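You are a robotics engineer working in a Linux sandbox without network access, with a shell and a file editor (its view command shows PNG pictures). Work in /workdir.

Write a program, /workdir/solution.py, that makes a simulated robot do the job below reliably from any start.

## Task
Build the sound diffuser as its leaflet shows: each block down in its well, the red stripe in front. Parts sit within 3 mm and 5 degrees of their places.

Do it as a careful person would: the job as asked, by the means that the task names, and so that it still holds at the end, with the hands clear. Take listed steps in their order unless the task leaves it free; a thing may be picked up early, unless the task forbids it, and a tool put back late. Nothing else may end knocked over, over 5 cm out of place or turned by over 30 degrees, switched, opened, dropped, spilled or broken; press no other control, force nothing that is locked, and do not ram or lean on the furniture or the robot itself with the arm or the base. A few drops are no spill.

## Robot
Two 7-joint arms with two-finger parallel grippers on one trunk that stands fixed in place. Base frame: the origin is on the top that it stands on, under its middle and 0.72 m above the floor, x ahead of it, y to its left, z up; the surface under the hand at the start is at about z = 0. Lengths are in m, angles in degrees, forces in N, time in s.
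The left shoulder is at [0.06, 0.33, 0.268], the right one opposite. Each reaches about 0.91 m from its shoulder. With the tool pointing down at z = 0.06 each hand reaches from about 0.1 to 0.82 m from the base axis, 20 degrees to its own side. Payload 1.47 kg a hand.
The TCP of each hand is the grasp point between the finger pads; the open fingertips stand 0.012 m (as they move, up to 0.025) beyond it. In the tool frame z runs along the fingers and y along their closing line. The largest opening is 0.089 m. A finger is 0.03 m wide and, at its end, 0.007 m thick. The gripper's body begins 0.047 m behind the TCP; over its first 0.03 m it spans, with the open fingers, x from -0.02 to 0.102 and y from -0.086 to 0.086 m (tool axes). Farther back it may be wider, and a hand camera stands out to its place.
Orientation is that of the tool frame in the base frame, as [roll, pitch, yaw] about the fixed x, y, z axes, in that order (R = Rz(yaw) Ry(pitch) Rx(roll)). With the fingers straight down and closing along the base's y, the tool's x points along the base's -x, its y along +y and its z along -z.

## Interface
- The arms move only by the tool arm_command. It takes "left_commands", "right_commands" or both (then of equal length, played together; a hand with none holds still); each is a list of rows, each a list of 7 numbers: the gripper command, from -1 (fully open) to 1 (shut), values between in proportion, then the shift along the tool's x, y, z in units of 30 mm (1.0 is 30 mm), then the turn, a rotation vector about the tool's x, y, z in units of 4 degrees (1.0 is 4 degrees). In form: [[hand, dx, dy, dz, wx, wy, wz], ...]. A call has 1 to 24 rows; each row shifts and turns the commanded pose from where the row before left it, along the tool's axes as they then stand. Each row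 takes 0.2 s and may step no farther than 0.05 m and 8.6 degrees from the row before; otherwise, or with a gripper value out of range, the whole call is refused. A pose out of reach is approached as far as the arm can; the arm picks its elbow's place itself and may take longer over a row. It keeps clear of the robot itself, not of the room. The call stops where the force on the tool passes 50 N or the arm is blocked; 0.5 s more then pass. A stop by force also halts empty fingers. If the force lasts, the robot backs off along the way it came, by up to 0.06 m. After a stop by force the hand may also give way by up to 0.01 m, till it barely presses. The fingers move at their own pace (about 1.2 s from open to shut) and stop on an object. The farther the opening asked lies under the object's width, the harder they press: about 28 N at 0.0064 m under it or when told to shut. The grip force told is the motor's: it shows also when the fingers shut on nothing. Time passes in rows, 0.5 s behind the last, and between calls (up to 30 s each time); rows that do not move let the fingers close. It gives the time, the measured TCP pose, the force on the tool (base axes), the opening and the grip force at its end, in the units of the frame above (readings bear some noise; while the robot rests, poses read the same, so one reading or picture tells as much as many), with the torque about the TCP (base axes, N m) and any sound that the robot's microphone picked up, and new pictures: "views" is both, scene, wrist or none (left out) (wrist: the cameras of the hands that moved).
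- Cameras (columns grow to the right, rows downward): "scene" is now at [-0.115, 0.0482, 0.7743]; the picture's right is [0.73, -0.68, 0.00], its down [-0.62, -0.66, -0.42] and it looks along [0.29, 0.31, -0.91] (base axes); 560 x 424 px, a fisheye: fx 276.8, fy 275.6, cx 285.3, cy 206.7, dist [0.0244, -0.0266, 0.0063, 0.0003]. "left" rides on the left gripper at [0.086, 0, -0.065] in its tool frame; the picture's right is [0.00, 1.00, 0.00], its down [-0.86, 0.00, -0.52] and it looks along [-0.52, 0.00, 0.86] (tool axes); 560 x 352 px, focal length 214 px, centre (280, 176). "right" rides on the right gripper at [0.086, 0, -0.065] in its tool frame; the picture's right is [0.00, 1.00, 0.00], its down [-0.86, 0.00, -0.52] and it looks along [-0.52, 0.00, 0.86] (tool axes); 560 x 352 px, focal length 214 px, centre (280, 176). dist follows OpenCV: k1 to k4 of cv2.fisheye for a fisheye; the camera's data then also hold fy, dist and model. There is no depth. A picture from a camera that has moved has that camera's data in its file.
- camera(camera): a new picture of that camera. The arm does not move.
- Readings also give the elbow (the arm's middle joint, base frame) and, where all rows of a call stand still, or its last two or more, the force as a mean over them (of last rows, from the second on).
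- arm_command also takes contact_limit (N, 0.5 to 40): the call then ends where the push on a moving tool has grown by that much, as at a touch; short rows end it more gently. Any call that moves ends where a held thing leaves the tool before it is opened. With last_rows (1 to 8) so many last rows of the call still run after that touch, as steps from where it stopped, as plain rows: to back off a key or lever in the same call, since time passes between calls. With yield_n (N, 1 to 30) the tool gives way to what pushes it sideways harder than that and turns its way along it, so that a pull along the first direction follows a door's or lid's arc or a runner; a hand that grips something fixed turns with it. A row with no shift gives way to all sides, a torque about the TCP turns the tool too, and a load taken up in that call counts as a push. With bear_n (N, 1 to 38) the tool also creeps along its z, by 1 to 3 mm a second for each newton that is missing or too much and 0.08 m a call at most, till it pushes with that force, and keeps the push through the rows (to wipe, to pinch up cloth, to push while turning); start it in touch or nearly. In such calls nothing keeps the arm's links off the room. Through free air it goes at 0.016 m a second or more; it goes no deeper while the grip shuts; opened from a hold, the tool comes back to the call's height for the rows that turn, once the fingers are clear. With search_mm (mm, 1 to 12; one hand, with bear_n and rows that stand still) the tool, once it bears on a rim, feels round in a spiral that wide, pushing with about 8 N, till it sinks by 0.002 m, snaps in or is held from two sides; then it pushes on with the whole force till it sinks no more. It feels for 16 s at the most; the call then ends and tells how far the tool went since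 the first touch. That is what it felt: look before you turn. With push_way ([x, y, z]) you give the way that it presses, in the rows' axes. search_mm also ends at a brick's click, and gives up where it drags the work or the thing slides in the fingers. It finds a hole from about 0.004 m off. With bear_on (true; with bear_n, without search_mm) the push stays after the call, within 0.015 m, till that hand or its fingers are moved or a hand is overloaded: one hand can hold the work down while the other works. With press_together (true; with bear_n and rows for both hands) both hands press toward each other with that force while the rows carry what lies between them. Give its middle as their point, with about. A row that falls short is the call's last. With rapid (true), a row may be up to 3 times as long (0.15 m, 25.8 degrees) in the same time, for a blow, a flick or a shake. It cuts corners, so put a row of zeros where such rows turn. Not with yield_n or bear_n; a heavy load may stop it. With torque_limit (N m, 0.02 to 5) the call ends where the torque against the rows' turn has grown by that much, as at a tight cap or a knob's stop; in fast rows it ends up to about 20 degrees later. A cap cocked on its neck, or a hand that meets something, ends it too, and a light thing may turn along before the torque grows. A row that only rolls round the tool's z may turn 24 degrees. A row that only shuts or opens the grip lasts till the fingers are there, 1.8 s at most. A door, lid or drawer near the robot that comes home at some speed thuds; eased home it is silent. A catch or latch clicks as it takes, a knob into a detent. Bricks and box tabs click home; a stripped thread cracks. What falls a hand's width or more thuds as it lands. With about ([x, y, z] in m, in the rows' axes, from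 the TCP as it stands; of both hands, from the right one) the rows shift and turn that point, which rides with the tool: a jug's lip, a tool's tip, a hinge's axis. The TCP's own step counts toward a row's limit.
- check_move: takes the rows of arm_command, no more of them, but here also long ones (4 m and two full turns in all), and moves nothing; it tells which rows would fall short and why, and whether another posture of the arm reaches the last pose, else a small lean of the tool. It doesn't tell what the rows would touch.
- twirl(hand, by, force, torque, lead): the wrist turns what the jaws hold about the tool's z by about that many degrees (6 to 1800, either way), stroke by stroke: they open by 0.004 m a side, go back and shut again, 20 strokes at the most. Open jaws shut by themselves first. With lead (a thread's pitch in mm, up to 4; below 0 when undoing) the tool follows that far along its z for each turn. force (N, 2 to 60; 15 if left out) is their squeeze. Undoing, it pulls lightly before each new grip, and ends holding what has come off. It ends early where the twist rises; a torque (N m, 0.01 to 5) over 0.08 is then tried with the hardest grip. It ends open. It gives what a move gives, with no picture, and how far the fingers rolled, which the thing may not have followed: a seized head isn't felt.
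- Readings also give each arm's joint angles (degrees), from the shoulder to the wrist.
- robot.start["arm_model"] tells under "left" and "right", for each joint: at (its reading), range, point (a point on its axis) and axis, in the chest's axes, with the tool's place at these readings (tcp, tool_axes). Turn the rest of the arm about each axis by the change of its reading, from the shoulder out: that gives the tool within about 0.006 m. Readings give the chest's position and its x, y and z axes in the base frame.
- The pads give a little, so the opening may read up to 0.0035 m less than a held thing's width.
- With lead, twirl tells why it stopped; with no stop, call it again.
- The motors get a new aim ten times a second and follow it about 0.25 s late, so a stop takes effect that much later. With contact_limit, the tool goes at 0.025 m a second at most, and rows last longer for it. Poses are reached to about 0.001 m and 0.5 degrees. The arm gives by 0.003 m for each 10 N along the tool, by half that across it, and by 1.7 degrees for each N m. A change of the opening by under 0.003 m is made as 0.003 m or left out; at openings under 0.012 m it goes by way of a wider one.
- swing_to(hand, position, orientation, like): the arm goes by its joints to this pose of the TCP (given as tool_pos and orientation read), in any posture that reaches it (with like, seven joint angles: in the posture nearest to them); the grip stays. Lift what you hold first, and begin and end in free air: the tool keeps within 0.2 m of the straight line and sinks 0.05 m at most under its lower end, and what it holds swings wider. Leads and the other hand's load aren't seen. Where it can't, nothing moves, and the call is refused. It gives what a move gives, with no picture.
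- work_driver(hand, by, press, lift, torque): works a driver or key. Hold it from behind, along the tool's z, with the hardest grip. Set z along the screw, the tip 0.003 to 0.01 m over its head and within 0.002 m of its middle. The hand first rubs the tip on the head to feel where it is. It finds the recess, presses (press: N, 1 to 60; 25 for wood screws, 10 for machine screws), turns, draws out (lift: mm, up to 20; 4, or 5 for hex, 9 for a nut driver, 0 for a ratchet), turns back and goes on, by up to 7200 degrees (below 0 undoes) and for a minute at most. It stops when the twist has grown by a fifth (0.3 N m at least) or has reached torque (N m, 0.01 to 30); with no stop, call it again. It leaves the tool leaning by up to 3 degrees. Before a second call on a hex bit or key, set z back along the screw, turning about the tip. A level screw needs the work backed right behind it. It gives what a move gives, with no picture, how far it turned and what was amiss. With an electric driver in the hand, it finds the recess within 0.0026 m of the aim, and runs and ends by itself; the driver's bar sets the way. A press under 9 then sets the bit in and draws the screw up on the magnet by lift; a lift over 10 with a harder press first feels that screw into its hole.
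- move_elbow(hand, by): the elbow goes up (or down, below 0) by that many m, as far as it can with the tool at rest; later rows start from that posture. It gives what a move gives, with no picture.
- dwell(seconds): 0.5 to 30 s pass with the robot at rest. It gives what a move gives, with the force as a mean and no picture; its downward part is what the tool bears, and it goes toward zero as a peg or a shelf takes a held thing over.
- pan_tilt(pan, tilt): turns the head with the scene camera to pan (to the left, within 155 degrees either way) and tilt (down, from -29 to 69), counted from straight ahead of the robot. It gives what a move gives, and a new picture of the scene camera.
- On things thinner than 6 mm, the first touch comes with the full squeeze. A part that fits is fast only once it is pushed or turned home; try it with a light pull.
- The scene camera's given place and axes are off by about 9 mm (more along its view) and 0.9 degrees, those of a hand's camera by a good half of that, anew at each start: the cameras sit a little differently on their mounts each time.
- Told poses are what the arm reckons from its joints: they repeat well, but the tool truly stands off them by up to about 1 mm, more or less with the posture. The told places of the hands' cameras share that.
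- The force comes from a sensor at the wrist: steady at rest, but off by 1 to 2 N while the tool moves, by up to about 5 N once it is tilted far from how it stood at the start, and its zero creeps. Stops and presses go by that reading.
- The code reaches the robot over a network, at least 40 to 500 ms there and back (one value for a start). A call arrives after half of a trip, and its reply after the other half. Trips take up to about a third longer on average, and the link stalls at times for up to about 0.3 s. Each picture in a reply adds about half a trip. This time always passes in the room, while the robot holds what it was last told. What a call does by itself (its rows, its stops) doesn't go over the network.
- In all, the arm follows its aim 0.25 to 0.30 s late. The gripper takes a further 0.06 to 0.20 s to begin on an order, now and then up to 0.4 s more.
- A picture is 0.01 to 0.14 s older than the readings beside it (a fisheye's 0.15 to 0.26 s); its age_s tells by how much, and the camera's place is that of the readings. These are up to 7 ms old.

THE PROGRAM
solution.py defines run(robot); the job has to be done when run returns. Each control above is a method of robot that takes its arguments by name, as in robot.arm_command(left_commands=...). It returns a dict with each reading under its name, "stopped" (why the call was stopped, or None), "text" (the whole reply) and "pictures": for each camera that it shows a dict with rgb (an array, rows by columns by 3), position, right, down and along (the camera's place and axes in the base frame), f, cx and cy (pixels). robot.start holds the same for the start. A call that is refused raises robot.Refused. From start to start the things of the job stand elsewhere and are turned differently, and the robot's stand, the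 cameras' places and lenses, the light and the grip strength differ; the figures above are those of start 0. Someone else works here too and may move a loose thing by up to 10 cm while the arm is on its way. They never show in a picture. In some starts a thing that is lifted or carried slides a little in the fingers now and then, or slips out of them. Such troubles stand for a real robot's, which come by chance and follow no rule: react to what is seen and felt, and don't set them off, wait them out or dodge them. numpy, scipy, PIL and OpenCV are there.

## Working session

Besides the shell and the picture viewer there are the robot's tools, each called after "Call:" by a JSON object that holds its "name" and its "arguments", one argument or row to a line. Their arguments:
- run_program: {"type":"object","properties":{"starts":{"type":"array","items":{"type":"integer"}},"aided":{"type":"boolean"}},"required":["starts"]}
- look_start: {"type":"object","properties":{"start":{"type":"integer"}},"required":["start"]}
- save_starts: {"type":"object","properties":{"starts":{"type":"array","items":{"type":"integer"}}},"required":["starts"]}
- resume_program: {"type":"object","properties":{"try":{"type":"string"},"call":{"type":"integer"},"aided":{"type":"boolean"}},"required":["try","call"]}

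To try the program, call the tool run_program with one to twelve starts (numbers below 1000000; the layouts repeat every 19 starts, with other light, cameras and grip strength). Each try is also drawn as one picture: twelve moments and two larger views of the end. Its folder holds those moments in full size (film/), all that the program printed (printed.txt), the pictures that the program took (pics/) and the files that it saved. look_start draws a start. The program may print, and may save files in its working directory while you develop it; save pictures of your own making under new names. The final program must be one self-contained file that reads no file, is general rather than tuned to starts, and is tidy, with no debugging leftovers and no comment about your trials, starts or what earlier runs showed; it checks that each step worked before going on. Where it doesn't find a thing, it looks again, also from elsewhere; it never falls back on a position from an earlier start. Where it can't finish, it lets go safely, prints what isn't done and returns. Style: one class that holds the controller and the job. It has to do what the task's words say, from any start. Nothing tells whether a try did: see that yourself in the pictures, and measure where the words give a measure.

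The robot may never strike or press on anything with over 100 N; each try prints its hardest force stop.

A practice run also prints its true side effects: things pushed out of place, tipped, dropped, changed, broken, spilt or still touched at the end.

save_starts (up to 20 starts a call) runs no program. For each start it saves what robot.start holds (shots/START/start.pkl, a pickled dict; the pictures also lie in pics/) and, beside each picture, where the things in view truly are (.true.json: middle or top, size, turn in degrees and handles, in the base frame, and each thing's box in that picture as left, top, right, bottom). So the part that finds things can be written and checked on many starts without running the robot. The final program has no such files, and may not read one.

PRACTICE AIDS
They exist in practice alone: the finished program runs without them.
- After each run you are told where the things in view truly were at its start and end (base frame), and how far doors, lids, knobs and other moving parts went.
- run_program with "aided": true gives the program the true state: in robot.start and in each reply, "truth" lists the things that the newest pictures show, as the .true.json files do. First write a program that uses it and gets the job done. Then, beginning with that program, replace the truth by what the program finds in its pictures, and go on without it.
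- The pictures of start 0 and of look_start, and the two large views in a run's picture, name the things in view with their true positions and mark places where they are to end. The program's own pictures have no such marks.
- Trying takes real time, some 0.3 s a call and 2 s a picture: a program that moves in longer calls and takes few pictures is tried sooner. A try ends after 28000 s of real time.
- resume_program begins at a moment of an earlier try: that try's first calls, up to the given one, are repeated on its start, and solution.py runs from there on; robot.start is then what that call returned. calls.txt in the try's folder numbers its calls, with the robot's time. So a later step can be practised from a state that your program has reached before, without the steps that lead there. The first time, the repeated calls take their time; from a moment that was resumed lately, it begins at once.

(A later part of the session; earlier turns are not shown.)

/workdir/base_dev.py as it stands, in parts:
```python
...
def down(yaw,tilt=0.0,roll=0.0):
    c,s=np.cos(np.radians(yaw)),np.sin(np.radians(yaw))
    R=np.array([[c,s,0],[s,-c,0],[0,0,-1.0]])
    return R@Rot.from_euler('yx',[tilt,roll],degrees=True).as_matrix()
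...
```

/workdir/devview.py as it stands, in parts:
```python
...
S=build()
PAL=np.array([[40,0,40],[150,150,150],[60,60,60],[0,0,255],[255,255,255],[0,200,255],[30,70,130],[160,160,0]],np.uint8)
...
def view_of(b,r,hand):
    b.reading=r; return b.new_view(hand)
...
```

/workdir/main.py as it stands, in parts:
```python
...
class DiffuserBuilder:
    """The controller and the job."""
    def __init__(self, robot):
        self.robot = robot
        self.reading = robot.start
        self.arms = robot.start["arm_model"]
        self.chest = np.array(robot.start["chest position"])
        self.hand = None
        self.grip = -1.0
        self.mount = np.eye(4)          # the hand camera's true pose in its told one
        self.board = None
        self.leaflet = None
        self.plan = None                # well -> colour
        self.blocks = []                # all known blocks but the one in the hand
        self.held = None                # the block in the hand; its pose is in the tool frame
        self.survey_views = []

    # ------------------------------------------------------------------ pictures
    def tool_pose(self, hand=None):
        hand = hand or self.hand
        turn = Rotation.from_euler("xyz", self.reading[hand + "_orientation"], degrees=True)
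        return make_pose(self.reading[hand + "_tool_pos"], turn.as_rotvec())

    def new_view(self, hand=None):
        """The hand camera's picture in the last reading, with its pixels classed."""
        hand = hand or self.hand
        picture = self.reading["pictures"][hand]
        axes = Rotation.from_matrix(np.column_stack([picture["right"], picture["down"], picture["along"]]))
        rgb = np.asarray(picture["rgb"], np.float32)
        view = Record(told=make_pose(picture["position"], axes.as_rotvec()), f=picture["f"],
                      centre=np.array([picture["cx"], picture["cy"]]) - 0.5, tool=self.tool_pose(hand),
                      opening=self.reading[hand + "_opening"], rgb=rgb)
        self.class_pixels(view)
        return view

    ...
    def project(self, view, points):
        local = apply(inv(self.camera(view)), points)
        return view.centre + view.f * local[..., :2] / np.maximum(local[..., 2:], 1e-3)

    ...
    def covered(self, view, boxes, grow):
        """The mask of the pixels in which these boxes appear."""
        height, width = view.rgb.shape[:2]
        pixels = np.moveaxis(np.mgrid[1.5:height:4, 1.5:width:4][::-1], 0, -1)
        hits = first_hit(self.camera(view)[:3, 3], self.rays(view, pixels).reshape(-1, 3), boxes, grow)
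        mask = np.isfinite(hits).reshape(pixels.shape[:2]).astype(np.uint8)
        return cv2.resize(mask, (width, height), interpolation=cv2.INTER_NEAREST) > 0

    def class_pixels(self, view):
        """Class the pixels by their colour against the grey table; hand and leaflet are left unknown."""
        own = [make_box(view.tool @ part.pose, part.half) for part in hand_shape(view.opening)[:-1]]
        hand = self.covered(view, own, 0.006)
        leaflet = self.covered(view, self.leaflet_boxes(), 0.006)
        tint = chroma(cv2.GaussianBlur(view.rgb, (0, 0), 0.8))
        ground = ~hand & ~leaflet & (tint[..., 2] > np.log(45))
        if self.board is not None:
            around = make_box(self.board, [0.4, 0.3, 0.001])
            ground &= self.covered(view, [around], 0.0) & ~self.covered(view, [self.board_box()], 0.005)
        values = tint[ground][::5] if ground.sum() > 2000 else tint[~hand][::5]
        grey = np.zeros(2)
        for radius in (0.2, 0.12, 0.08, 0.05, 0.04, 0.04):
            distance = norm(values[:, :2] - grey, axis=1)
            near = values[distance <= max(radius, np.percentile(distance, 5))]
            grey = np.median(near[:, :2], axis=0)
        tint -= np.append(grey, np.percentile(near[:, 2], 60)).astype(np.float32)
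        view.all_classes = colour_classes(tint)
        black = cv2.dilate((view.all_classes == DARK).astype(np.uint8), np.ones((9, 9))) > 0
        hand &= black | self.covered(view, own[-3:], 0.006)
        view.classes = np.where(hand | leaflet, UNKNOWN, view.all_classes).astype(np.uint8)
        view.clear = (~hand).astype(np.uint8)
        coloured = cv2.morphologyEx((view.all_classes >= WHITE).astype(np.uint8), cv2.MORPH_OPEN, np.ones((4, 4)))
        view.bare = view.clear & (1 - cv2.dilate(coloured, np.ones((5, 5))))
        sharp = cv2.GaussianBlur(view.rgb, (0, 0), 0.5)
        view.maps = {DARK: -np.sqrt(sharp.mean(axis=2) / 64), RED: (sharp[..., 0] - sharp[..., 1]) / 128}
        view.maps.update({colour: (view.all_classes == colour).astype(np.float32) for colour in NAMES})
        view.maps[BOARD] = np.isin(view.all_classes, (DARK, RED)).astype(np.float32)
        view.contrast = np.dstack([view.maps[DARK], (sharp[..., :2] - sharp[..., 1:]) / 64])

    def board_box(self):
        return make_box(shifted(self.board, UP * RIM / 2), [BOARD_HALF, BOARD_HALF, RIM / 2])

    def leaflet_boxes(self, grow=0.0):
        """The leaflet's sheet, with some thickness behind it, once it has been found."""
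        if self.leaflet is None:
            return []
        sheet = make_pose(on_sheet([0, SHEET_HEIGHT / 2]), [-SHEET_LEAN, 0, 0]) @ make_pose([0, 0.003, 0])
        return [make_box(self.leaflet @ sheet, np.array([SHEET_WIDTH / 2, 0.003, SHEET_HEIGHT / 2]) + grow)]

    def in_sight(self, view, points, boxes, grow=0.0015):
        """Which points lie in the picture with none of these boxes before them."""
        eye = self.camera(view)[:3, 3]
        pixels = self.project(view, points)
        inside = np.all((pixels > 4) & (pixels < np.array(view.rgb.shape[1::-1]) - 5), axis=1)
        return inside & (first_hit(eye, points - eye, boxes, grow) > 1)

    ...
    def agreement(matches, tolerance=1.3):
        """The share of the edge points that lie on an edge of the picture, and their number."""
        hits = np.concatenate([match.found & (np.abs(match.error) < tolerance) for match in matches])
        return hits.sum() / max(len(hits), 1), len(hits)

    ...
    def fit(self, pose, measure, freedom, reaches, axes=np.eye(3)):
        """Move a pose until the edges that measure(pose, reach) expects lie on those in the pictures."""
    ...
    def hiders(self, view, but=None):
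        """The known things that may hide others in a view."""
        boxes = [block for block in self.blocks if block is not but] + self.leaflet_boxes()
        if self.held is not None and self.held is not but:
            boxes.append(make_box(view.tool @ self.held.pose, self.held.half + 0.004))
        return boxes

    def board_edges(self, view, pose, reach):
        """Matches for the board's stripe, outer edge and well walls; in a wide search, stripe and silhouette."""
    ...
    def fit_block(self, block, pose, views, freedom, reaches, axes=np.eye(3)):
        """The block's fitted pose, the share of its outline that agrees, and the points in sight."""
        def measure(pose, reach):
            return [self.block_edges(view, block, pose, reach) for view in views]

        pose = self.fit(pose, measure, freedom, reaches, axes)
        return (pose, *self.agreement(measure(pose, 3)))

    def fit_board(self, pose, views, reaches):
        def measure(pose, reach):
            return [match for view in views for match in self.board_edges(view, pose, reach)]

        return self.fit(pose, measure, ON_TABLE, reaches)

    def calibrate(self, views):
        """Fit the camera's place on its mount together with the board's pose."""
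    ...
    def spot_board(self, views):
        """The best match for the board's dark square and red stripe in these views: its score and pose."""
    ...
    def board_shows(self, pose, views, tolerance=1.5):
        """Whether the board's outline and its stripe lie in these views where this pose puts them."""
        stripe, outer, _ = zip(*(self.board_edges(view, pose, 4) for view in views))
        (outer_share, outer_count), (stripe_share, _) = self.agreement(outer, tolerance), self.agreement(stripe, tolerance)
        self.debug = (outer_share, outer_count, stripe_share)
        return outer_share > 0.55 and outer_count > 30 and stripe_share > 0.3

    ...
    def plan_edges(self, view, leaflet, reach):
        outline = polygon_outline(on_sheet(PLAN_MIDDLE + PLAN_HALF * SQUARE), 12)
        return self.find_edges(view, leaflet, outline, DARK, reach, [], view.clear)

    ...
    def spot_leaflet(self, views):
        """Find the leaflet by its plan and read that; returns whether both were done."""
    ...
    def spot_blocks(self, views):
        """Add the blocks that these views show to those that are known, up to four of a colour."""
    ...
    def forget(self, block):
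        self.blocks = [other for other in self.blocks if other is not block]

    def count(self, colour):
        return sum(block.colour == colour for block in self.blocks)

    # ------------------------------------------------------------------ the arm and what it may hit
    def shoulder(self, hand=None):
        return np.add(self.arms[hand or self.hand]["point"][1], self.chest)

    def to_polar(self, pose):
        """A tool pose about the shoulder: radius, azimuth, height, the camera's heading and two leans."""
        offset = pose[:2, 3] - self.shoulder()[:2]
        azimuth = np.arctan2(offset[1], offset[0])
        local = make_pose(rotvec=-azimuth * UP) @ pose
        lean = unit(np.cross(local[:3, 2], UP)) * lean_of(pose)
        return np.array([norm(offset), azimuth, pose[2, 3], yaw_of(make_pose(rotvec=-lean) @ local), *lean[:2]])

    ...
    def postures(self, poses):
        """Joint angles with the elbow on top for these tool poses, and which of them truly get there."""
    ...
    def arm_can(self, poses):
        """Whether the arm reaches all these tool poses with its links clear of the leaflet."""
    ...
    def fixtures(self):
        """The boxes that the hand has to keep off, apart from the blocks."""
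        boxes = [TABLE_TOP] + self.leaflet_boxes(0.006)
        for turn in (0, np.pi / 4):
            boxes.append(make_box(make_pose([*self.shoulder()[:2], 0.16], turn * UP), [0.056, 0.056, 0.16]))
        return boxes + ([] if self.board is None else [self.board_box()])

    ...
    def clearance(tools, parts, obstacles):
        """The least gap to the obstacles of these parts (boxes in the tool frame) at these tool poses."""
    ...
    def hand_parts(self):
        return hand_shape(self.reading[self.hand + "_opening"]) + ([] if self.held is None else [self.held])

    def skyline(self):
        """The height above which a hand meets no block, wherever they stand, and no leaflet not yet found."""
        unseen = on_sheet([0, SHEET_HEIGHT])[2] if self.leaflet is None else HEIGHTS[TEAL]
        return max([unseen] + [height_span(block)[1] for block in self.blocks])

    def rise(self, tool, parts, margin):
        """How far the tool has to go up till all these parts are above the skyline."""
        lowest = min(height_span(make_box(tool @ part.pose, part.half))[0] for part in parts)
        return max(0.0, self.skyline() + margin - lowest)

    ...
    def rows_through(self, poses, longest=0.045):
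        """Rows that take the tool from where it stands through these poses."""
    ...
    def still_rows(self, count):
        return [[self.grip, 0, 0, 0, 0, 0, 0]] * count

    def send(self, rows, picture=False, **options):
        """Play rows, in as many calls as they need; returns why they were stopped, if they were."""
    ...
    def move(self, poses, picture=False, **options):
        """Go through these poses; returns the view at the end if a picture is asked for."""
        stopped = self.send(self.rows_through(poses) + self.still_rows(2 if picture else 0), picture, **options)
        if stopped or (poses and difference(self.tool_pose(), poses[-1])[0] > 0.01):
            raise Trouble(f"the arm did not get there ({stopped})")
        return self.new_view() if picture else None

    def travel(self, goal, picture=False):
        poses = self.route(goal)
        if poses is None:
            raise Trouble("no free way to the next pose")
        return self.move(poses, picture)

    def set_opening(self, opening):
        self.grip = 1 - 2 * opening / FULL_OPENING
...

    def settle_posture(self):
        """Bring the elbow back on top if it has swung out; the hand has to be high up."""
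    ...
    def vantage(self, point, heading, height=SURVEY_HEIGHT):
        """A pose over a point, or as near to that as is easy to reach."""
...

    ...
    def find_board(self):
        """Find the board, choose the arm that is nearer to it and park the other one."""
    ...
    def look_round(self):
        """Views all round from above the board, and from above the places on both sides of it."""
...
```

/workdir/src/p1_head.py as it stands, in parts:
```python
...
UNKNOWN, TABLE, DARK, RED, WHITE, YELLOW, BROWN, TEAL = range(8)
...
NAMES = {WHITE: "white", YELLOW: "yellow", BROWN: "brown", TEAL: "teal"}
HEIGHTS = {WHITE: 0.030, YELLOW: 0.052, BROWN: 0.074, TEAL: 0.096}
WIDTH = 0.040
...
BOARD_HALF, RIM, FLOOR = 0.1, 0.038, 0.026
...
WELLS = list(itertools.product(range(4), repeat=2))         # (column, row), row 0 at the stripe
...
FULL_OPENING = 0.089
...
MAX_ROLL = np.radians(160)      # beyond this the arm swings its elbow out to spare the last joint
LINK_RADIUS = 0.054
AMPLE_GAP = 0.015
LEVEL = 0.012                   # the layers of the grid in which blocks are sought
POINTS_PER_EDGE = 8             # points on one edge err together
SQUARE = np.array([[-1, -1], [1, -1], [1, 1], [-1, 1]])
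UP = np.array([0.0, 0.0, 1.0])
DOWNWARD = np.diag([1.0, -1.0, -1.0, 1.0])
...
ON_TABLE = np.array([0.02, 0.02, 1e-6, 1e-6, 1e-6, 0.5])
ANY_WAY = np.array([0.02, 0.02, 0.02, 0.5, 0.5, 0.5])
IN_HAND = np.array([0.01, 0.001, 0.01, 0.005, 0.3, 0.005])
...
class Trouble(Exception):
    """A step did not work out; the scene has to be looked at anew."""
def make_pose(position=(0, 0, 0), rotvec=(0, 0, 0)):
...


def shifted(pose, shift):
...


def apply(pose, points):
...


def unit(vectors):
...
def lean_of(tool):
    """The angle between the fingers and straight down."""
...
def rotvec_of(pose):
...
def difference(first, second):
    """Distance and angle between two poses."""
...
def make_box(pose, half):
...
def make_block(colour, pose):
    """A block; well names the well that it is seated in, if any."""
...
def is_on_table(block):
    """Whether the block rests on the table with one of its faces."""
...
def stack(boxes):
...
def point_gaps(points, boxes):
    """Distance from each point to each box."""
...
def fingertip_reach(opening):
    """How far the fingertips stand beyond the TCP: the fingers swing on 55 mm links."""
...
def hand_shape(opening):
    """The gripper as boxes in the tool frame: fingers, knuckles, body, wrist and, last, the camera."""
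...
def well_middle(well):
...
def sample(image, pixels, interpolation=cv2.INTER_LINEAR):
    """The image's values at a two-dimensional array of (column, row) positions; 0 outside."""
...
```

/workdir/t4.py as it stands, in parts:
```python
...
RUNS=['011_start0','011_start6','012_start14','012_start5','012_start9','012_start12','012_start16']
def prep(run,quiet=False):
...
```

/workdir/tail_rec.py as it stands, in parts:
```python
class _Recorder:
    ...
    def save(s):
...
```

View /workdir/tmp/a.png

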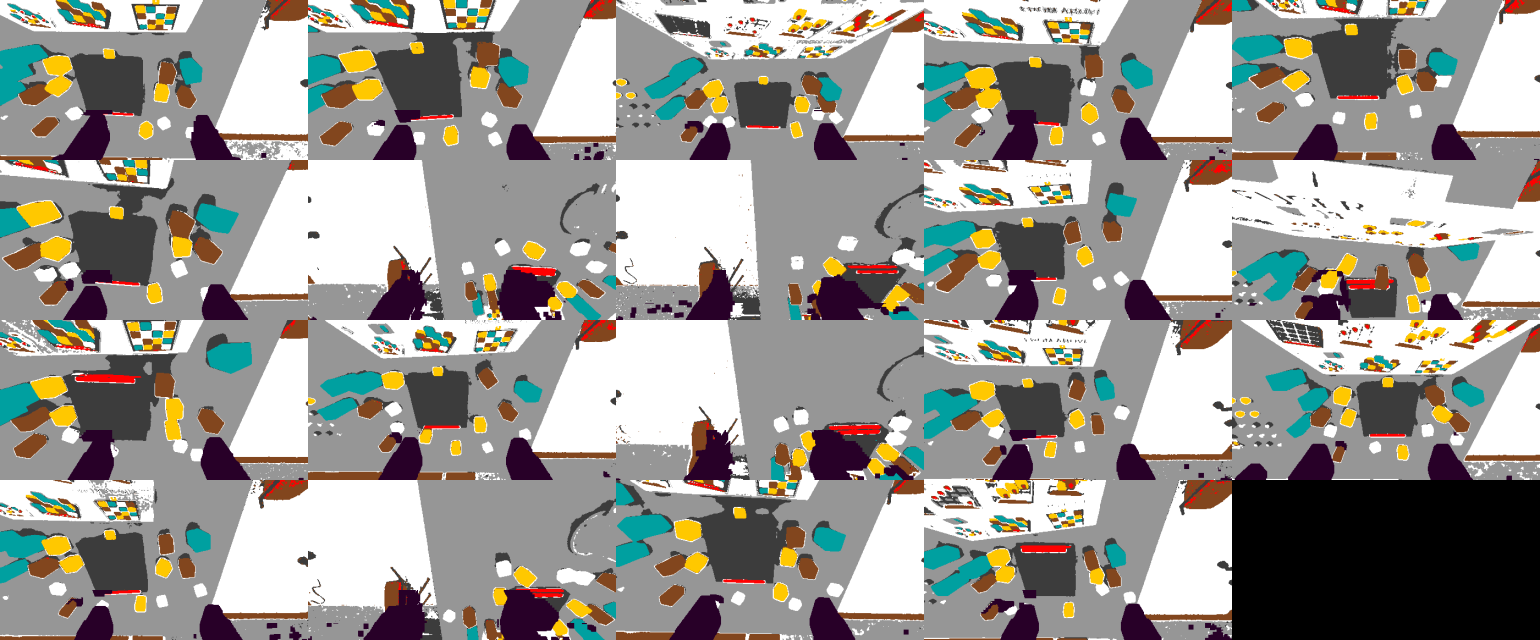

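```bash
cd /workdir; cat > src/p6_plan.py <<'EOF'

    # ------------------------------------------------------------------ choosing grasps and places

    def loose_blocks(self):
        return [block for block in self.blocks if block.well is None]

    def open_wells(self, colour):
        filled = {block.well for block in self.blocks}
        return [well for well in WELLS if self.plan[well] == colour and well not in filled]

    def seat(self, well):
        """The pose of the block that belongs in this well."""
        return self.board @ make_pose([*well_middle(well), FLOOR + HEIGHTS[self.plan[well]] / 2])

    def way_out(self, tool, held):
        """Tool poses straight up from tool, square to the closing line, till the block is above the skyline."""
        way = unit(UP - tool[2, 1] * tool[:3, 1])
        length = self.rise(tool, hand_shape(WIDTH) + ([held] if held else []), 0.012) / way[2]
        return [shifted(tool, along * way) for along in np.linspace(0, length, int(length / 0.025) + 2)]

    def free_gap(self, tool, held, opening, others):
        """The hand's least gap on its way to and from a block that it holds at tool; below 0 it is barred."""
        way, obstacles = self.way_out(tool, held), others + self.fixtures()
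        gap = self.clearance(way[:1], hand_shape(WIDTH), obstacles)
        if gap > LEAST_GAP:
            block = make_box(tool @ held.pose, held.half)
            gap = min(gap, self.clearance(way, hand_shape(opening), obstacles + [block]))
        if gap > LEAST_GAP and self.clearance(way[1:], [held], others + self.leaflet_boxes()) < -0.003:
            return -1.0
        return gap

    def grasps(self, block):
        """The free ways to take a block by one of its ends, best first."""
        others, options = [other for other in self.blocks if other is not block], []
        for flip, quarter in itertools.product((0, np.pi), range(4)):
            turn = make_pose(rotvec=[flip, 0, 0]) @ make_pose(rotvec=quarter * np.pi / 2 * UP)
            for tilt, depth in itertools.product(np.radians(TILTS), GRIP_DEPTHS[block.colour]):
                hold = (make_pose([0, 0, block.half[2] - depth], [0, tilt, 0]) @ DOWNWARD
                        @ make_pose([0, 0, -fingertip_reach(WIDTH)]))
                tool = block.pose @ turn @ hold
                if lean_of(tool) > MAX_LEAN or abs(tool[2, 1]) > 0.6 or abs(self.to_polar(tool)[3]) > MAX_ROLL:
                    continue
                held = make_block(block.colour, inv(hold))
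                gap, opening = max((self.free_gap(tool, held, opening, others), opening) for opening in OPENINGS)
                missed = sum(difference(tool, bad)[0] < 0.02 and difference(tool, bad)[1] < 0.3 for bad in self.misses)
                cost = 1.5 * max(lean_of(tool), abs(tilt)) - 15 * depth - 50 * gap + missed + self.roll_cost(tool)
                if gap > LEAST_GAP:
                    options.append(Record(block=block, hold=turn @ hold, held=held, opening=opening, cost=cost))
        return sorted(options, key=lambda grasp: grasp.cost)

    def roll_cost(self, tool):
        return 0.1 * max(0.0, abs(self.to_polar(tool)[3]) - 1.8)

    def reachable(self, tool, held):
        way = self.way_out(tool, held)
        return self.arm_can([way[-1], way[len(way) // 2], tool])

    def place_in_well(self, held, others, wells=None):
        """The best way to bring the held block into one of its wells: the well and the tool's pose; or None."""
        options = []
        for well, quarter in itertools.product(wells or self.open_wells(held.colour), range(4)):
            tool = self.seat(well) @ make_pose(rotvec=quarter * np.pi / 2 * UP) @ inv(held.pose)
            if lean_of(tool) < INSERTION_LEAN:
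                gap = self.free_gap(tool, held, OPENINGS[-1], others)
                turn = abs(self.to_polar(tool)[3] - self.to_polar(self.tool_pose())[3])
                cost = 0.1 * turn - 50 * gap + self.roll_cost(tool) + self.jams.count(well)
                options += [(cost, well, tool)] if gap > LEAST_GAP else []
        options.sort(key=lambda option: option[0])
        return next(((well, tool) for _, well, tool in options if self.reachable(tool, held)), None)

    def place_on_table(self, held, others, lying=False, away_from=()):
        """The tool's pose for setting the held block down where it is easy to take again; or None."""
        obstacles = others + self.fixtures()[1:]
        room = np.minimum(point_gaps(self.spots + 0.02 * UP, obstacles).min(axis=1), 0.085)
        cost = norm(self.spots - self.board[:3, 3], axis=1) - 10 * room
        for point in away_from:
            room *= norm(self.spots[:, :2] - point[:2], axis=1) > 0.13
        tips = [make_pose(rotvec=[0, tip, 0]) for tip in ((-np.pi / 2, np.pi / 2) if lying else (0,))]
        tip = min(tips, key=lambda tip: lean_of(tip @ inv(held.pose)))
        if lean_of(tip @ inv(held.pose)) > MAX_LEAN:
            return None
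        from_above = make_block(held.colour, make_pose([0, 0, held.half[2] + 0.01]) @ DOWNWARD)
        for index in [index for index in np.argsort(cost) if room[index] > 0.045][:25]:
            middle = self.spots[index] + UP * (WIDTH / 2 if lying else held.half[2])
            poses = [make_pose(middle, yaw * UP) @ tip for yaw in np.radians(np.arange(0, 360, 30))]
            for pose in sorted(poses, key=lambda pose: abs(abs(self.to_polar(pose @ inv(held.pose))[3]) - 1.2)):
                ways = [(pose @ inv(hold.pose), hold) for hold in ([held] if lying else [held, from_above])]
                if (all(self.free_gap(tool, hold, OPENINGS[0], others) > 0.006 for tool, hold in ways)
                        and all(self.reachable(tool, hold) for tool, hold in ways)):
                    return ways[0][0]
        return None

    def first_grasp(self, blocks, place):
        """The best grasp of one of these blocks that the arm reaches and for which place(held, others) holds."""
        for block in blocks:
            others, tried = [other for other in self.blocks if other is not block], []
            for grasp in self.grasps(block):
                if any(np.allclose(grasp.held.pose, pose) for pose in tried):
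                    continue
                if self.reachable(block.pose @ grasp.hold, grasp.held):
                    if place(grasp.held, others) is not None:
                        return grasp
                    tried.append(grasp.held.pose)
        return None

    def choose_grasp(self, colour):
        """The next grasp toward seating this colour, and what to keep away from if it only makes room."""
        def by_distance(blocks, points):
            return sorted(blocks, key=lambda block: min(norm(block.pose[:2, 3] - point[:2]) for point in points))

        own = by_distance([block for block in self.loose_blocks() if block.colour == colour], [self.board[:3, 3]])
        grasp = self.first_grasp(own, self.place_in_well)
        if grasp or not own:
            return grasp, []
        on_board = [block for block in self.loose_blocks() if point_gaps(block.pose[None, :3, 3], [self.board_box()])[0, 0]
                    < block.half[2] and not is_on_table(block)]
        places = [block.pose[:3, 3] for block in own]
        near = [block for block in by_distance(self.loose_blocks(), places) if block.colour != colour
                and min(norm(block.pose[:3, 3] - place) for place in places) < 0.14]
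        for blocks, lying, away_from in ((on_board + own, False, []), (near, False, places), (on_board + own, True, []),
                                         (near, True, places)):
            grasp = self.first_grasp(blocks, lambda held, others: self.place_on_table(held, others, lying, away_from))
            if grasp:
                return grasp, away_from
        return None, []
EOF
python3 - <<'EOF'
p='/workdir/src/p1_head.py'; s=open(p).read()
s=s.replace("AMPLE_GAP = 0.015\n",'''LEAST_GAP, AMPLE_GAP = 0.0028, 0.012
OPENINGS = (0.064, 0.050)
GRIP_DEPTHS = {WHITE: (0.0145, 0.011), YELLOW: (0.028, 0.018, 0.014), BROWN: (0.028, 0.018, 0.014),
               TEAL: (0.028, 0.018, 0.014)}
TILTS = [0] + [side * tilt for tilt in (7, 14, 22, 30, 40, 50, 60, 75, 90) for side in (-1, 1)]      # in degrees
MAX_LEAN, INSERTION_LEAN = np.radians(62), np.radians(20)
''')
open(p,'w').write(s)
p='/workdir/src/p2_init.py'; s=open(p).read()
s=s.replace("        self.survey_views = []\n",'''        self.spots = None               # places on the table where a block may be set down
        self.misses = []                # tool poses at which a grasp failed
        self.jams = []                  # wells that a block did not go into
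''')
open(p,'w').write(s)
p='/workdir/src/p3_see.py'; s=open(p).read()
s=s.replace('''        hand = self.covered(view, own, 0.006)
''','''        carried = [] if self.held is None else [make_box(view.tool @ self.held.pose, self.held.half)]
        hand = self.covered(view, own + carried, 0.006)
''').replace("self.covered(view, own[-3:], 0.006)","self.covered(view, own[-3:] + carried, 0.006)")
open(p,'w').write(s)
EOF
cat >> src/p7_job.py <<'EOF'

    def look_until(self, views, found, count):
        """Add views from ever other places round the board till found() holds; returns whether it does."""
        for _ in range(count):
            if found():
                return True
            self.stations += 1
            bearing, spread, heading = (self.stations * np.array([0.382, 0.755, 0.570])) % 1
            point = apply(self.board @ make_pose(rotvec=2 * np.pi * bearing * UP), [0.1 + 0.22 * spread, 0, 0])
            with contextlib.suppress(Trouble):
                views.append(self.travel(self.vantage(point, 300 * heading - 150), picture=True))
        return found()

    def move_board(self, pose):
        self.board = pose
        for block in self.blocks:
            if block.well is not None:
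                block.pose = self.seat(block.well)

    def locate_board(self, views):
        """Find the board in views from all round; the first time that also tells where the camera sits."""
        for guess in (lambda: self.board, lambda: self.spot_board(views)[1]):
            self.move_board(self.fit_board(guess(), views, (12, 8, 5, 3, 2)))
            if self.plan is None:
                self.mount = np.eye(4)
                self.calibrate(views)
            if self.board_shows(self.board, views):
                return True
        return False

    def study_leaflet(self, views):
        """Read the plan; then, knowing where the leaflet stands, calibrate from close above the board too."""
        if not self.look_until(views, lambda: self.spot_leaflet(views), 24):
            raise Trouble("the leaflet's plan cannot be read")
        side = np.sign(self.to_polar(self.tool_pose())[3])
        for heading in (90 * side, -90 * side):
            with contextlib.suppress(Trouble):
                views.append(self.travel(self.vantage(self.board[:3, 3], heading, 0.16), picture=True))
        self.calibrate(views)
        self.leaflet = self.fit(self.leaflet, lambda pose, reach: [self.plan_edges(view, pose, reach) for view in views],
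                                ON_TABLE, (3, 2))
        for view in views:
            self.class_pixels(view)

    def mark_spots(self):
        """Places for setting blocks down: within easy reach, and among the job's things, so surely on the table."""
        corners = apply(self.board, np.column_stack([SQUARE * BOARD_HALF, np.zeros(4)]))
        outline = cv2.convexHull(np.float32([*corners, *(block.pose[:3, 3] for block in self.blocks)])[:, :2].copy())
        grid = np.mgrid[-0.5:0.5:0.02, -0.5:0.5:0.02, 0:1].reshape(3, -1).T + self.board[:3, 3]
        self.spots = np.array([spot for spot in grid if cv2.pointPolygonTest(outline, tuple(spot[:2]), True) > -0.01
                               and 0.24 < norm((spot - self.shoulder())[:2]) < 0.63])

    def survey(self):
        """Look at the whole job anew: the board, the blocks in it and the loose ones."""
        self.settle_posture()
        views = self.look_round()
        if not self.look_until(views, lambda: self.locate_board(views), 6):
            raise Trouble("the board is not plain to see")
        if self.plan is None:
            self.study_leaflet(views)
        for block in sorted(self.blocks, key=lambda block: block.well is not None):
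            if not self.confirm(block, views):
                self.forget(block)

        def all_found():
            self.spot_blocks(views)
            return all(self.count(colour) == 4 for colour in NAMES)

        self.look_until(views, all_found, 8)
        for block in self.loose_blocks():
            self.note_well(block)
        if self.spots is None:
            self.mark_spots()

    def confirm(self, block, views):
        """Check a known block against views and correct its pose; one that is hidden is taken to be there."""
        if block.well is not None:
            pose, share, count = self.fit_block(block, block.pose, views, UP_AND_DOWN, (4, 3, 2))
            self.note(f"seated {NAMES[block.colour]} {block.well} dz {1000*(pose[2,3]-block.pose[2,3]):.1f} share {share:.2f} n {count}")
            if share > 0.5 and count > 30 and pose[2, 3] > block.pose[2, 3] + SEATED_WITHIN:
                block.pose, block.well = pose, None
            return self.colour_share(block, views) > 0.4
        pose, share, count = self.fit_block(block, block.pose, views, ON_TABLE if is_on_table(block) else ANY_WAY,
                                            (6, 4, 3, 2))
        block.pose = pose if share > 0.6 and count > 12 else block.pose
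        return share > 0.6 or (count <= 12 and self.colour_share(block, views) > 0.4)

    def note_well(self, block):
        """Count a loose block as seated if it stands down in a well of its colour."""
        for well in self.open_wells(block.colour):
            off = inv(self.seat(well)) @ block.pose
            if norm(off[:2, 3]) < 0.003 and off[2, 3] < SEATED_WITHIN and abs(off[2, 2]) > np.cos(np.radians(4)):
                block.well, block.pose = well, self.seat(well)

    def check_scene(self, view):
        """Make sure that no block in this view has left its place."""
        for block in self.blocks:
            if self.colour_share(block, [view]) < 0.3:
                raise Trouble(f"a {NAMES[block.colour]} block is not where it was")

    # ------------------------------------------------------------------ taking and placing a block

    def feel_down(self, poses):
        """Go slowly through these poses; returns whether something was touched on the way."""
        return bool(self.send(self.rows_through(poses, 0.02), contact_limit=TOUCH))

    def holds_block(self):
        return abs(self.reading[self.hand + "_opening"] - WIDTH) < 0.004

    def take(self, grasp):
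        block = grasp.block
        self.grip = 1 - 2 * grasp.opening / FULL_OPENING
        planned = block.pose @ grasp.hold
        self.misses.append(planned)
        view = self.travel(self.way_out(planned, None)[-1], picture=True)
        self.misses.pop()
        self.check_scene(view)
        if not self.confirm(block, [view]):
            raise Trouble(f"the {NAMES[block.colour]} block is not where it was")
        tool = block.pose @ grasp.hold
        self.note(f"take {NAMES[block.colour]} at {block.pose[:3,3].round(4)} moved {1000*difference(planned, tool)[0]:.1f} lean {np.degrees(lean_of(tool)):.0f} heading {np.degrees(self.to_polar(tool)[3]):.0f} open {grasp.opening} cost {grasp.cost:.2f}")
        if difference(planned, tool)[0] > 0.004 or difference(planned, tool)[1] > 0.12:
            return
        way = self.way_out(tool, None)
        self.misses.append(tool)
        if self.feel_down([way[-1], tool]):
            raise Trouble("the hand touched something on its way down")
        self.set_opening(0.0)
        if not self.holds_block():
            self.set_opening(grasp.opening)
            raise Trouble("the fingers did not close on the block")
        self.misses.pop()
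        self.forget(block)
        self.held = make_block(block.colour, inv(self.tool_pose()) @ tool @ grasp.held.pose)
        self.held.pose = inv(self.tool_pose()) @ tool @ grasp.held.pose
        self.move(self.way_out(self.tool_pose(), self.held)[-1:])

    def check_held(self, view):
        """Measure how the block sits in the fingers; it may have slid."""
        if not self.holds_block():
            raise Trouble("the block has left the fingers")
        held, fits = self.held, []
        expected = view.tool @ held.pose
        for slide, tip in itertools.product((0.0, 0.008), (0.0, 0.15, -0.15)):
            guess = expected @ make_pose([0, 0, -slide], [0, tip, 0])
            fits.append(self.fit_block(held, guess, [view], IN_HAND, (12, 8, 5, 3, 2), view.tool[:3, :3]))
            if fits[-1][1] > 0.8:
                break
        pose, share, count = max(fits, key=lambda fit: fit[1])
        step = inv(expected) @ pose
        self.note(f"held {(step[:3,3]*1000).round(1)} {np.degrees(rotvec_of(step)).round(1)} share {share:.2f} n {count}")
        if share > 0.5:
            held.pose = inv(view.tool) @ pose

    def insert(self, well, tool):
        """Carry the held block over its well, look, and push it down."""
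        view = self.travel(self.way_out(tool, self.held)[-1], picture=True)
        self.check_held(view)
        pose = self.fit_board(self.board, [view], (4, 3, 2))
        shows = self.board_shows(pose, [view])
        self.note(f"board {((pose - self.board)[:2,3]*1000).round(1)} {np.round(self.debug, 2)}")
        if not shows:
            raise Trouble("the board is not where it was")
        self.move_board(pose)
        self.check_scene(view)
        place = self.place_in_well(self.held, self.blocks, [well])
        if place is None or difference(place[1], tool)[1] > 0.3:
            return
        tool = place[1]
        self.feel_down([self.way_out(tool, self.held)[-1], shifted(tool, UP * (RIM - FLOOR + 0.003))])
        stopped = self.send(self.still_rows(4), picture=True, bear_n=PUSH, search_mm=4,
                            push_way=(-UP @ tool[:3, :3]).tolist())
        high = (self.tool_pose() @ self.held.pose)[2, 3] - self.seat(well)[2, 3]
        self.note(f"insert {well} high {1000*high:.1f} off {((self.tool_pose()-tool)[:2,3]*1000).round(1)} F {self.reading[self.hand+'_contact_force']} {stopped}")
        if high > SEATED_WITHIN or not self.holds_block():
            self.jams.append(well)
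            self.move(self.way_out(self.tool_pose(), self.held)[-1:])
            return
        block = self.let_go(OPENINGS[-1])
        block.well, block.pose = well, self.seat(well)

    def let_go(self, opening):
        block, self.held = self.held, None
        block.pose = self.tool_pose() @ block.pose
        self.blocks.append(block)
        self.set_opening(opening)
        return block

    def set_down(self, tool):
        """Stand or lay the held block on the table."""
        pose = tool @ self.held.pose
        view = self.travel(self.way_out(tool, self.held)[-1], picture=True)
        self.check_held(view)
        self.check_scene(view)
        tool = pose @ inv(self.held.pose)
        if self.free_gap(tool, self.held, OPENINGS[0], self.blocks) < LEAST_GAP:
            return
        self.feel_down([self.way_out(tool, self.held)[-1], shifted(tool, -0.001 * UP)])
        self.note(f"set down at {pose[:3,3].round(3)} high {1000*(self.tool_pose()[2, 3] - tool[2, 3]):.1f} lean {np.degrees(lean_of(tool)):.0f}")
        if self.tool_pose()[2, 3] > tool[2, 3] + 0.004:
            raise Trouble("the block touched something on its way down")
        self.let_go(OPENINGS[0]).pose = pose

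    # ------------------------------------------------------------------ the job

    def colour_due(self):
        """The lowest colour that has an empty well and has not been given up."""
        return next((colour for colour in NAMES if self.open_wells(colour) and colour not in self.given_up), None)

    def step(self):
        """Take a block, or put the held one into its well or else on the table."""
        colour = self.colour_due()
        if self.held is None:
            grasp, self.keep_away = self.choose_grasp(colour)
            if grasp is None:
                self.dead_ends.append(colour)
                if self.dead_ends.count(colour) >= 3:
                    self.given_up.append(colour)
                raise Trouble(f"no {NAMES[colour]} block can be taken")
            return self.take(grasp)
        place = self.place_in_well(self.held, self.blocks) if self.held.colour == colour else None
        if place is not None:
            return self.insert(*place)
        return self.put_aside()

    def put_aside(self):
        for lying, away_from in itertools.product((False, True), (self.keep_away, [])):
            tool = self.place_on_table(self.held, self.blocks, lying, away_from)
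            if tool is not None:
                return self.set_down(tool)
        raise Trouble("there is no room to set the block down")

    def back_off(self):
        """After a trouble: note whether the block is still held, and go straight up."""
        if self.held is not None and not self.holds_block():
            self.held = None
        here = self.tool_pose()
        with contextlib.suppress(Trouble):
            self.move([shifted(here, UP * self.rise(here, self.hand_parts(), 0.02))])

    def work(self):
        """Seat the blocks, looking round at the start, after each trouble and at the end."""
        known, troubles = False, 0
        for _ in range(MAX_STEPS):
            try:
                if not known or (self.held is None and self.colour_due() is None):
                    self.survey()
                    known = True
                    if self.held is None and self.colour_due() is None:
                        return
                self.step()
            except Trouble as trouble:
                print(f"Looking again: {trouble}.")
                known, troubles = False, troubles + 1
                self.back_off()
                if troubles > MAX_TROUBLES:
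                    return

    def build(self):
        try:
            self.find_board()
            self.work()
            if self.held is not None:
                self.put_aside()
            self.back_off()
        except (Trouble, self.robot.Refused) as trouble:
            print(f"Stopped: {trouble}.")
        missing = {NAMES[colour]: len(self.open_wells(colour)) if self.plan else 4 for colour in NAMES}
        if any(missing.values()):
            print("Not done: " + ", ".join(f"{count} {name}" for name, count in missing.items() if count)
                  + " blocks are not in their wells.")
        else:
            print("Done: all 16 blocks are down in their wells.")

    def note(self, text):
        self.notes.append(f"[{self.reading['time_s']:.0f}] {text}")
EOF
python3 - <<'EOF'
p='/workdir/src/p1_head.py'; s=open(p).read()
s=s.replace("LEVEL = 0.012 ",'''TOUCH, PUSH = 5.0, 10.0          # N: what counts as a touch, and the push that seats a block
SEATED_WITHIN = 0.0025
MAX_STEPS, MAX_TROUBLES = 160, 25
LEVEL = 0.012 ''')
s=s.replace("ANY_WAY = np","UP_AND_DOWN = np.array([0.0003, 0.0003, 0.01, 0.003, 0.003, 0.003])\nANY_WAY = np")
open(p,'w').write(s)
p='/workdir/src/p2_init.py'; s=open(p).read()
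s+='''        self.stations = 0               # how many further places have been looked from
        self.keep_away = []             # blocks that the held one has been taken away from
        self.dead_ends = []             # colours of which no block could be taken
        self.given_up = []
        self.notes = []
        self.debug2 = []
'''
open(p,'w').write(s)
p='/workdir/src/p4_find.py'; s=open(p).read()
s=s.replace('''        return sum(block.colour == colour for block in self.blocks)
''','''        return sum(block.colour == colour for block in self.blocks + [self.held] if block)

    def colour_share(self, block, views):
        """How much of what should be seen of a block has its colour; 1 if little of it is in sight."""
        points = apply(block.pose, np.mgrid[-1:2, -1:2, -1:2].reshape(3, -1).T * (block.half - 0.006))
        classes = []
        for view in views:
            seen = self.in_sight(view, points, self.hiders(view, block) + [self.board_box()], 0.003)
            classes.append(sample(view.classes, self.project(view, points)[None], cv2.INTER_NEAREST)[0][seen])
        classes = np.concatenate(classes)
        classes = classes[classes != UNKNOWN]
        return np.mean(classes == block.colour) if len(classes) >= 8 else 1.0
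''')
s=s.replace("return outer_share > 0.55 and outer_count > 30 and stripe_share > 0.3","return outer_share > 0.55 and outer_count > 15 and (wall_share > 0.75 or wall_count < 30)")
s=s.replace('''        stripe, outer, _ = zip(*(self.board_edges(view, pose, 4) for view in views))
        (outer_share, outer_count), (stripe_share, _) = self.agreement(outer, tolerance), self.agreement(stripe, tolerance)
        self.debug = (outer_share, outer_count, stripe_share)
''','''        stripe, outer, walls = zip(*(self.board_edges(view, pose, 4) for view in views))
        outer_share, outer_count = self.agreement(stripe + outer, tolerance)
        wall_share, wall_count = self.agreement(walls, tolerance)
        self.debug = (outer_share, outer_count, wall_share, wall_count)
''')
open(p,'w').write(s)
EOF
cat > tail_dev.py <<'EOF'


def run(robot):
    import time
    rec = _Recorder(robot); b = DiffuserBuilder(rec); t = time.process_time()
    try:
        b.build()
    finally:
        rec.save(); open('notes.txt', 'w').write('\n'.join(b.notes) + '\n')
        import pickle
        pickle.dump({k: v for k, v in vars(b).items() if k not in ('robot', 'reading')}, open('state.pkl', 'wb'))
        print('cpu %.0f' % (time.process_time() - t))
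EOF
cat > mk.sh <<'EOF'
cd /workdir; python3 -c "import devview" && cat main.py tail_rec.py tail_dev.py > solution.py
EOF
cat > t10.py <<'EOF'
from t4 import *
import sys
for run in RUNS:
    b,R,V,T=prep(run,True); ok=b.spot_leaflet(V)
    if not ok: continue
    V=[view_of(b,r,b.hand) for r in R]; b.spot_blocks(V); b.mark_spots(); out=[]; t=time.time()
    while b.colour_due():
        c=b.colour_due(); t0=time.time(); g,away=b.choose_grasp(c)
        if g is None: out.append('STUCK'); break
        tool=g.block.pose@g.hold; b.forget(g.block); k=g.held
        pl=b.place_in_well(k,b.blocks) if k.colour==c else None
        tag='%s%.0f/%.0f/%.0f'%(S.NAMES[k.colour][0],np.degrees(S.lean_of(tool)),g.opening*1000,1000*(k.half[2]-(np.linalg.inv(k.pose)@[0,0,S.fingertip_reach(.04),1])[2]))
        if pl: k.well=pl[0]; k.pose=b.seat(pl[0])
        else: tl=b.place_on_table(k,b.blocks,False,away); k.pose=tl@k.pose; tag+='>'+str(k.pose[:2,3].round(2))
        b.blocks.append(k); out.append(tag+('(%.0fs)'%(time.time()-t0) if time.time()-t0>1.5 else ''))
        if len(out)>30: break
    print(run,len(b.spots),'%.0fs'%(time.time()-t),' '.join(out))
EOF
python3 t10.py
```

```text
011_start0 403 10s w0/64/14 w0/64/14 w0/64/14 w14/64/11 y0/50/28 y0/64/28 y0/64/28 y50/64/18>[0.68 0.27] y0/64/28 b0/64/28 b0/64/28 b0/50/18 b0/64/18 t0/64/28 t0/64/28 t0/64/28 t0/64/28
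012_start14 454 7s w0/64/14 w0/64/14 w7/50/11 w0/64/14 y0/64/18 y0/64/28 y0/50/28 y0/64/28 b0/64/28 b14/64/28 b0/64/18 b0/64/18 t0/64/28 t0/64/28 t0/64/28 t0/64/28
012_start5 391 10s w0/50/14 w0/64/11 w0/64/14 w7/64/11 y0/64/28 y0/64/28 y0/64/28 b0/64/14>[0.62 0.56] y0/64/28 b0/64/28 b0/64/28 b0/64/18 b0/64/18 t0/64/28 t0/64/28 t0/64/28 t0/64/28
012_start9 452 8s w0/64/14 w0/64/14 w0/64/14 w0/64/14 y0/64/28 y0/64/28 y0/64/28 y0/64/28 b0/64/28 b0/64/28 b0/64/18 b0/64/18 t0/64/28 t0/64/28 t0/64/18 t0/64/28
012_start16 400 5s w0/64/14 w0/64/14 w30/64/11>[ 0.26 -0.67] w0/64/14 STUCK
```

```bash
cd /workdir; cat > t11.py <<'EOF'
from t4 import *
def why(b,tool,held):
    way=b.way_out(tool,held); P=[way[-1],tool]; q,ok=b.postures(P)
    return 'ok%s can%s q=%s | %s'%(ok.astype(int),[int(b.arm_can([p])) for p in P],np.degrees(q[1]).round().astype(int),np.degrees(q[0]).round().astype(int))
for run,xy in [('011_start0',(0.685,0.476)),('012_start16',(0.194,-0.363)),('012_start16',(0.203,-0.299))]:
    b,R,V,T=prep(run,True); ok=b.spot_leaflet(V); V=[view_of(b,r,b.hand) for r in R]; b.spot_blocks(V); b.mark_spots()
    k=min(b.blocks,key=lambda k:np.linalg.norm(k.pose[:2,3]-xy)); b.blocks=[o for o in b.blocks if o.colour>=k.colour and (o is k or o.colour>k.colour)]
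    G=b.grasps(k); print(run,xy,len(G)); seen=set()
    for g in G:
        tool=k.pose@g.hold; p=b.to_polar(tool); key=tuple(np.degrees(p[3:]).round().astype(int))
        if key in seen or p[4]**2+p[5]**2>0 and (p[5]*(1 if run.endswith('t0') else -1))>0.01: continue
        seen.add(key); print('  r%.3f'%p[0],[int(x) for x in key],why(b,tool,g.held))
        if len(seen)>13: break
EOF
python3 t11.py
```

```text
011_start0 (0.685, 0.476) 150
  r0.643 [28, 0, 0] ok[1 1] can[1, 1] q=[-13  45   0  81   0  54  28] | [-13  38   0  75   0  67  28]
  r0.643 [-62, 0, 0] ok[1 1] can[1, 1] q=[-13  45   0  81   0  54 -62] | [-13  38   0  75   0  67 -62]
  r0.643 [118, 0, 0] ok[1 1] can[1, 1] q=[-13  45   0  81   0  54 118] | [-13  38   0  75   0  67 118]
  r0.643 [-152, 0, 0] ok[1 1] can[1, 1] q=[ -13   45    0   81    0   54 -152] | [ -13   38    0   75    0   67 -152]
  r0.642 [-62, -6, -3] ok[1 1] can[1, 1] q=[-15  43   0  86   8  48 -70] | [-15  35   0  81   7  61 -68]
  r0.641 [28, 3, -6] ok[1 1] can[1, 1] q=[-12  41   0  91  -5  42  32] | [-12  32   0  86  -4  56  31]
  r0.642 [118, -6, -3] ok[1 1] can[1, 1] q=[-15  43   0  86   8  48 110] | [-15  35   0  81   7  61 112]
  r0.641 [-152, 3, -6] ok[1 1] can[1, 1] q=[ -12   41    0   91   -5   42 -148] | [ -12   32    0   86   -4   56 -149]
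  r0.641 [-63, -12, -6] ok[1 1] can[1, 1] q=[-17  42   0  90  19  44 -79] | [-18  33   0  86  15  57 -74]
  r0.638 [28, 7, -12] ok[1 1] can[1, 1] q=[-12  38   0  99 -13  32  40] | [-11  28   0  95 -10  45  36]
  r0.641 [117, -12, -6] ok[1 1] can[1, 1] q=[-17  42   0  90  19  44 101] | [-18  33   0  86  15  57 106]
  r0.638 [-152, 7, -12] ok[1 1] can[1, 1] q=[ -12   38    0   99  -13   32 -140] | [ -11   28    0   95  -10   45 -144]
  r0.639 [-63, -20, -10] ok[1 1] can[1, 1] q=[-19  41   0  93  31  42 -91] | [-20  31   0  90  26  53 -83]
  r0.635 [28, 10, -19] ok[1 1] can[1, 1] q=[-12  35   0 106 -29  22  55] | [-10  24   0 104 -20  34  45]
012_start16 (0.194, -0.363) 23
  r0.140 [28, -3, 6] ok[1 0] can[1, 0] q=[ -9 -68   0 176  -3  63 -22] | [ -8 -71   0 176  -3  81 -22]
  r0.143 [27, -6, 12] ok[1 0] can[1, 0] q=[ -6 -39   0 176  -6  50 -16] | [ -5 -58   0 171  -5  80 -18]
  r0.139 [-61, 6, 3] ok[0 0] can[0, 0] q=[ -24 -111    0  176    5   95   51] | [-24 -76   0 176   6  83  51]
  r0.139 [119, 6, 3] ok[0 0] can[0, 0] q=[ -24 -111    0  176    5   96 -129] | [ -24  -76    0  176    6   83 -129]
  r0.141 [-60, 12, 7] ok[1 0] can[1, 0] q=[-29 -53   0 176  12  56  38] | [-32 -66   0 174  10  82  41]
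  r0.141 [120, 12, 7] ok[1 0] can[1, 0] q=[ -29  -53    0  176   12   56 -142] | [ -32  -66    0  174   10   82 -139]
  r0.146 [26, -10, 20] ok[1 1] can[1, 1] q=[ -3 -25   0 175  -9  51 -11] | [ -2 -46   0 166  -6  81 -14]
  r0.142 [121, 19, 11] ok[1 0] can[1, 0] q=[ -35  -33    0  176   18   52 -153] | [ -38  -55    0  170   13   82 -147]
  r0.142 [-59, 19, 11] ok[1 0] can[1, 0] q=[-35 -32   0 176  18  50  26] | [-38 -54   0 171  13  82  33]
  r0.148 [-154, -13, 27] ok[1 0] can[0, 0] q=[ -1 -14   0 168  -9  55 170] | [  0 -35   0 161  -7  83 168]
  r0.144 [122, 25, 16] ok[1 1] can[1, 0] q=[ -40  -21    0  174   21   54 -161] | [ -43  -43    0  166   15   83 -154]
  r0.151 [-155, -17, 36] ok[0 0] can[0, 0] q=[  1  -2   0 160 -10  62 170] | [  2 -22   0 155  -8  86 170]
012_start16 (0.203, -0.299) 22
  r0.148 [-114, -6, 3] ok[0 0] can[0, 0] q=[ 22 -81   0 176  -6  71 125] | [ 23 -73   0 176  -6  80 124]
  r0.147 [-23, 0, 0] ok[0 0] can[0, 0] q=[  13 -111    0  176    0   96   23] | [ 13 -80   0 176   0  81  23]
  r0.150 [-115, -13, 6] ok[1 0] can[1, 0] q=[ 28 -48   0 176 -14  51 138] | [ 31 -64   0 174 -11  79 134]
  r0.150 [-22, 3, 6] ok[1 0] can[1, 0] q=[  9 -54   0 176   3  53  18] | [  9 -66   0 174   2  78  18]
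  r0.153 [-22, 5, 13] ok[1 0] can[1, 0] q=[  7 -33   0 176   6  47  13] | [  6 -54   0 170   4  78  15]
  r0.151 [-116, -20, 10] ok[1 0] can[1, 0] q=[ 34 -32   0 176 -20  50 150] | [ 38 -54   0 170 -15  81 143]
  r0.156 [-22, 8, 20] ok[1 1] can[1, 1] q=[  5 -22   0 173   7  51   9] | [  4 -42   0 164   5  80  12]
  r0.152 [-117, -27, 14] ok[1 1] can[1, 1] q=[ 40 -20   0 174 -24  53 159] | [ 44 -43   0 166 -17  82 150]
  r0.156 [158, 8, 20] ok[1 0] can[0, 0] q=[   5  -21    0  173    7   50 -170] | [   4  -42    0  165    5   79 -168]
  r0.158 [159, 11, 28] ok[1 0] can[0, 0] q=[   3  -11    0  166    8   54 -170] | [   2  -31    0  159    6   81 -170]
  r0.162 [159, 14, 37] ok[0 0] can[0, 0] q=[   1    0    0  157    8   62 -170] | [   0  -19    0  152    7   86 -170]
```

```bash
cd /workdir; cat >> devview.py <<'EOF'
def plot_top(b,k=900,extra=()):
    c=b.board[:2,3]; im=np.full((int(.7*k),int(.9*k),3),120,np.uint8)
    f=lambda P:np.stack([(c[1]-P[...,1]+.45)*k,(c[0]-P[...,0]+.35)*k],-1).astype(np.int32)
    import itertools
    C=np.array(list(itertools.product([-1,1],repeat=3)))
    if b.spots is not None:
        for p in f(b.spots): cv2.circle(im,tuple(p),1,(0,255,0),-1)
    for x in b.fixtures()[1:]+b.blocks: cv2.fillConvexPoly(im,cv2.convexHull(f(S.apply(x.pose,C*x.half))),PAL[getattr(x,'colour',2)].tolist())
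    for x in extra: cv2.polylines(im,[cv2.convexHull(f(S.apply(x.pose,C*x.half)))],True,(255,0,255))
    return im
EOF
cat > t11.py <<'EOF'
from t4 import *
ims=[]
for run in ['011_start0','012_start16']:
    b,R,V,T=prep(run,True); ok=b.spot_leaflet(V); V=[view_of(b,r,b.hand) for r in R]; b.spot_blocks(V); b.mark_spots()
    while b.colour_due():
        c=b.colour_due(); g,away=b.choose_grasp(c)
        if g is None:
            k=[k for k in b.loose_blocks() if k.colour==c][0]; G=b.grasps(k); ok=[g for g in G if b.reachable(k.pose@g.hold,g.held)]
            print(k.pose[:3,3],len(G),len(ok),[np.degrees(b.to_polar(k.pose@g.hold)[3:]).round() for g in ok]); ims.append(plot_top(b)); break
        tool=g.block.pose@g.hold
        if S.lean_of(tool)>0.7: ims.append(plot_top(b,extra=[S.make_box(tool@p.pose,p.half) for p in S.hand_shape(g.opening)[:6]])); break
        b.forget(g.block); k=g.held
        pl=b.place_in_well(k,b.blocks) if k.colour==c else None
        if pl: k.well=pl[0]; k.pose=b.seat(pl[0])
        else: tl=b.place_on_table(k,b.blocks,False,away); k.pose=tl@k.pose
        b.blocks.append(k)
cv2.imwrite('tmp/a.png',grid(ims,2))
EOF
python3 t11.py
```

```text
[ 0.194 -0.362  0.015] 20 0 []
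```

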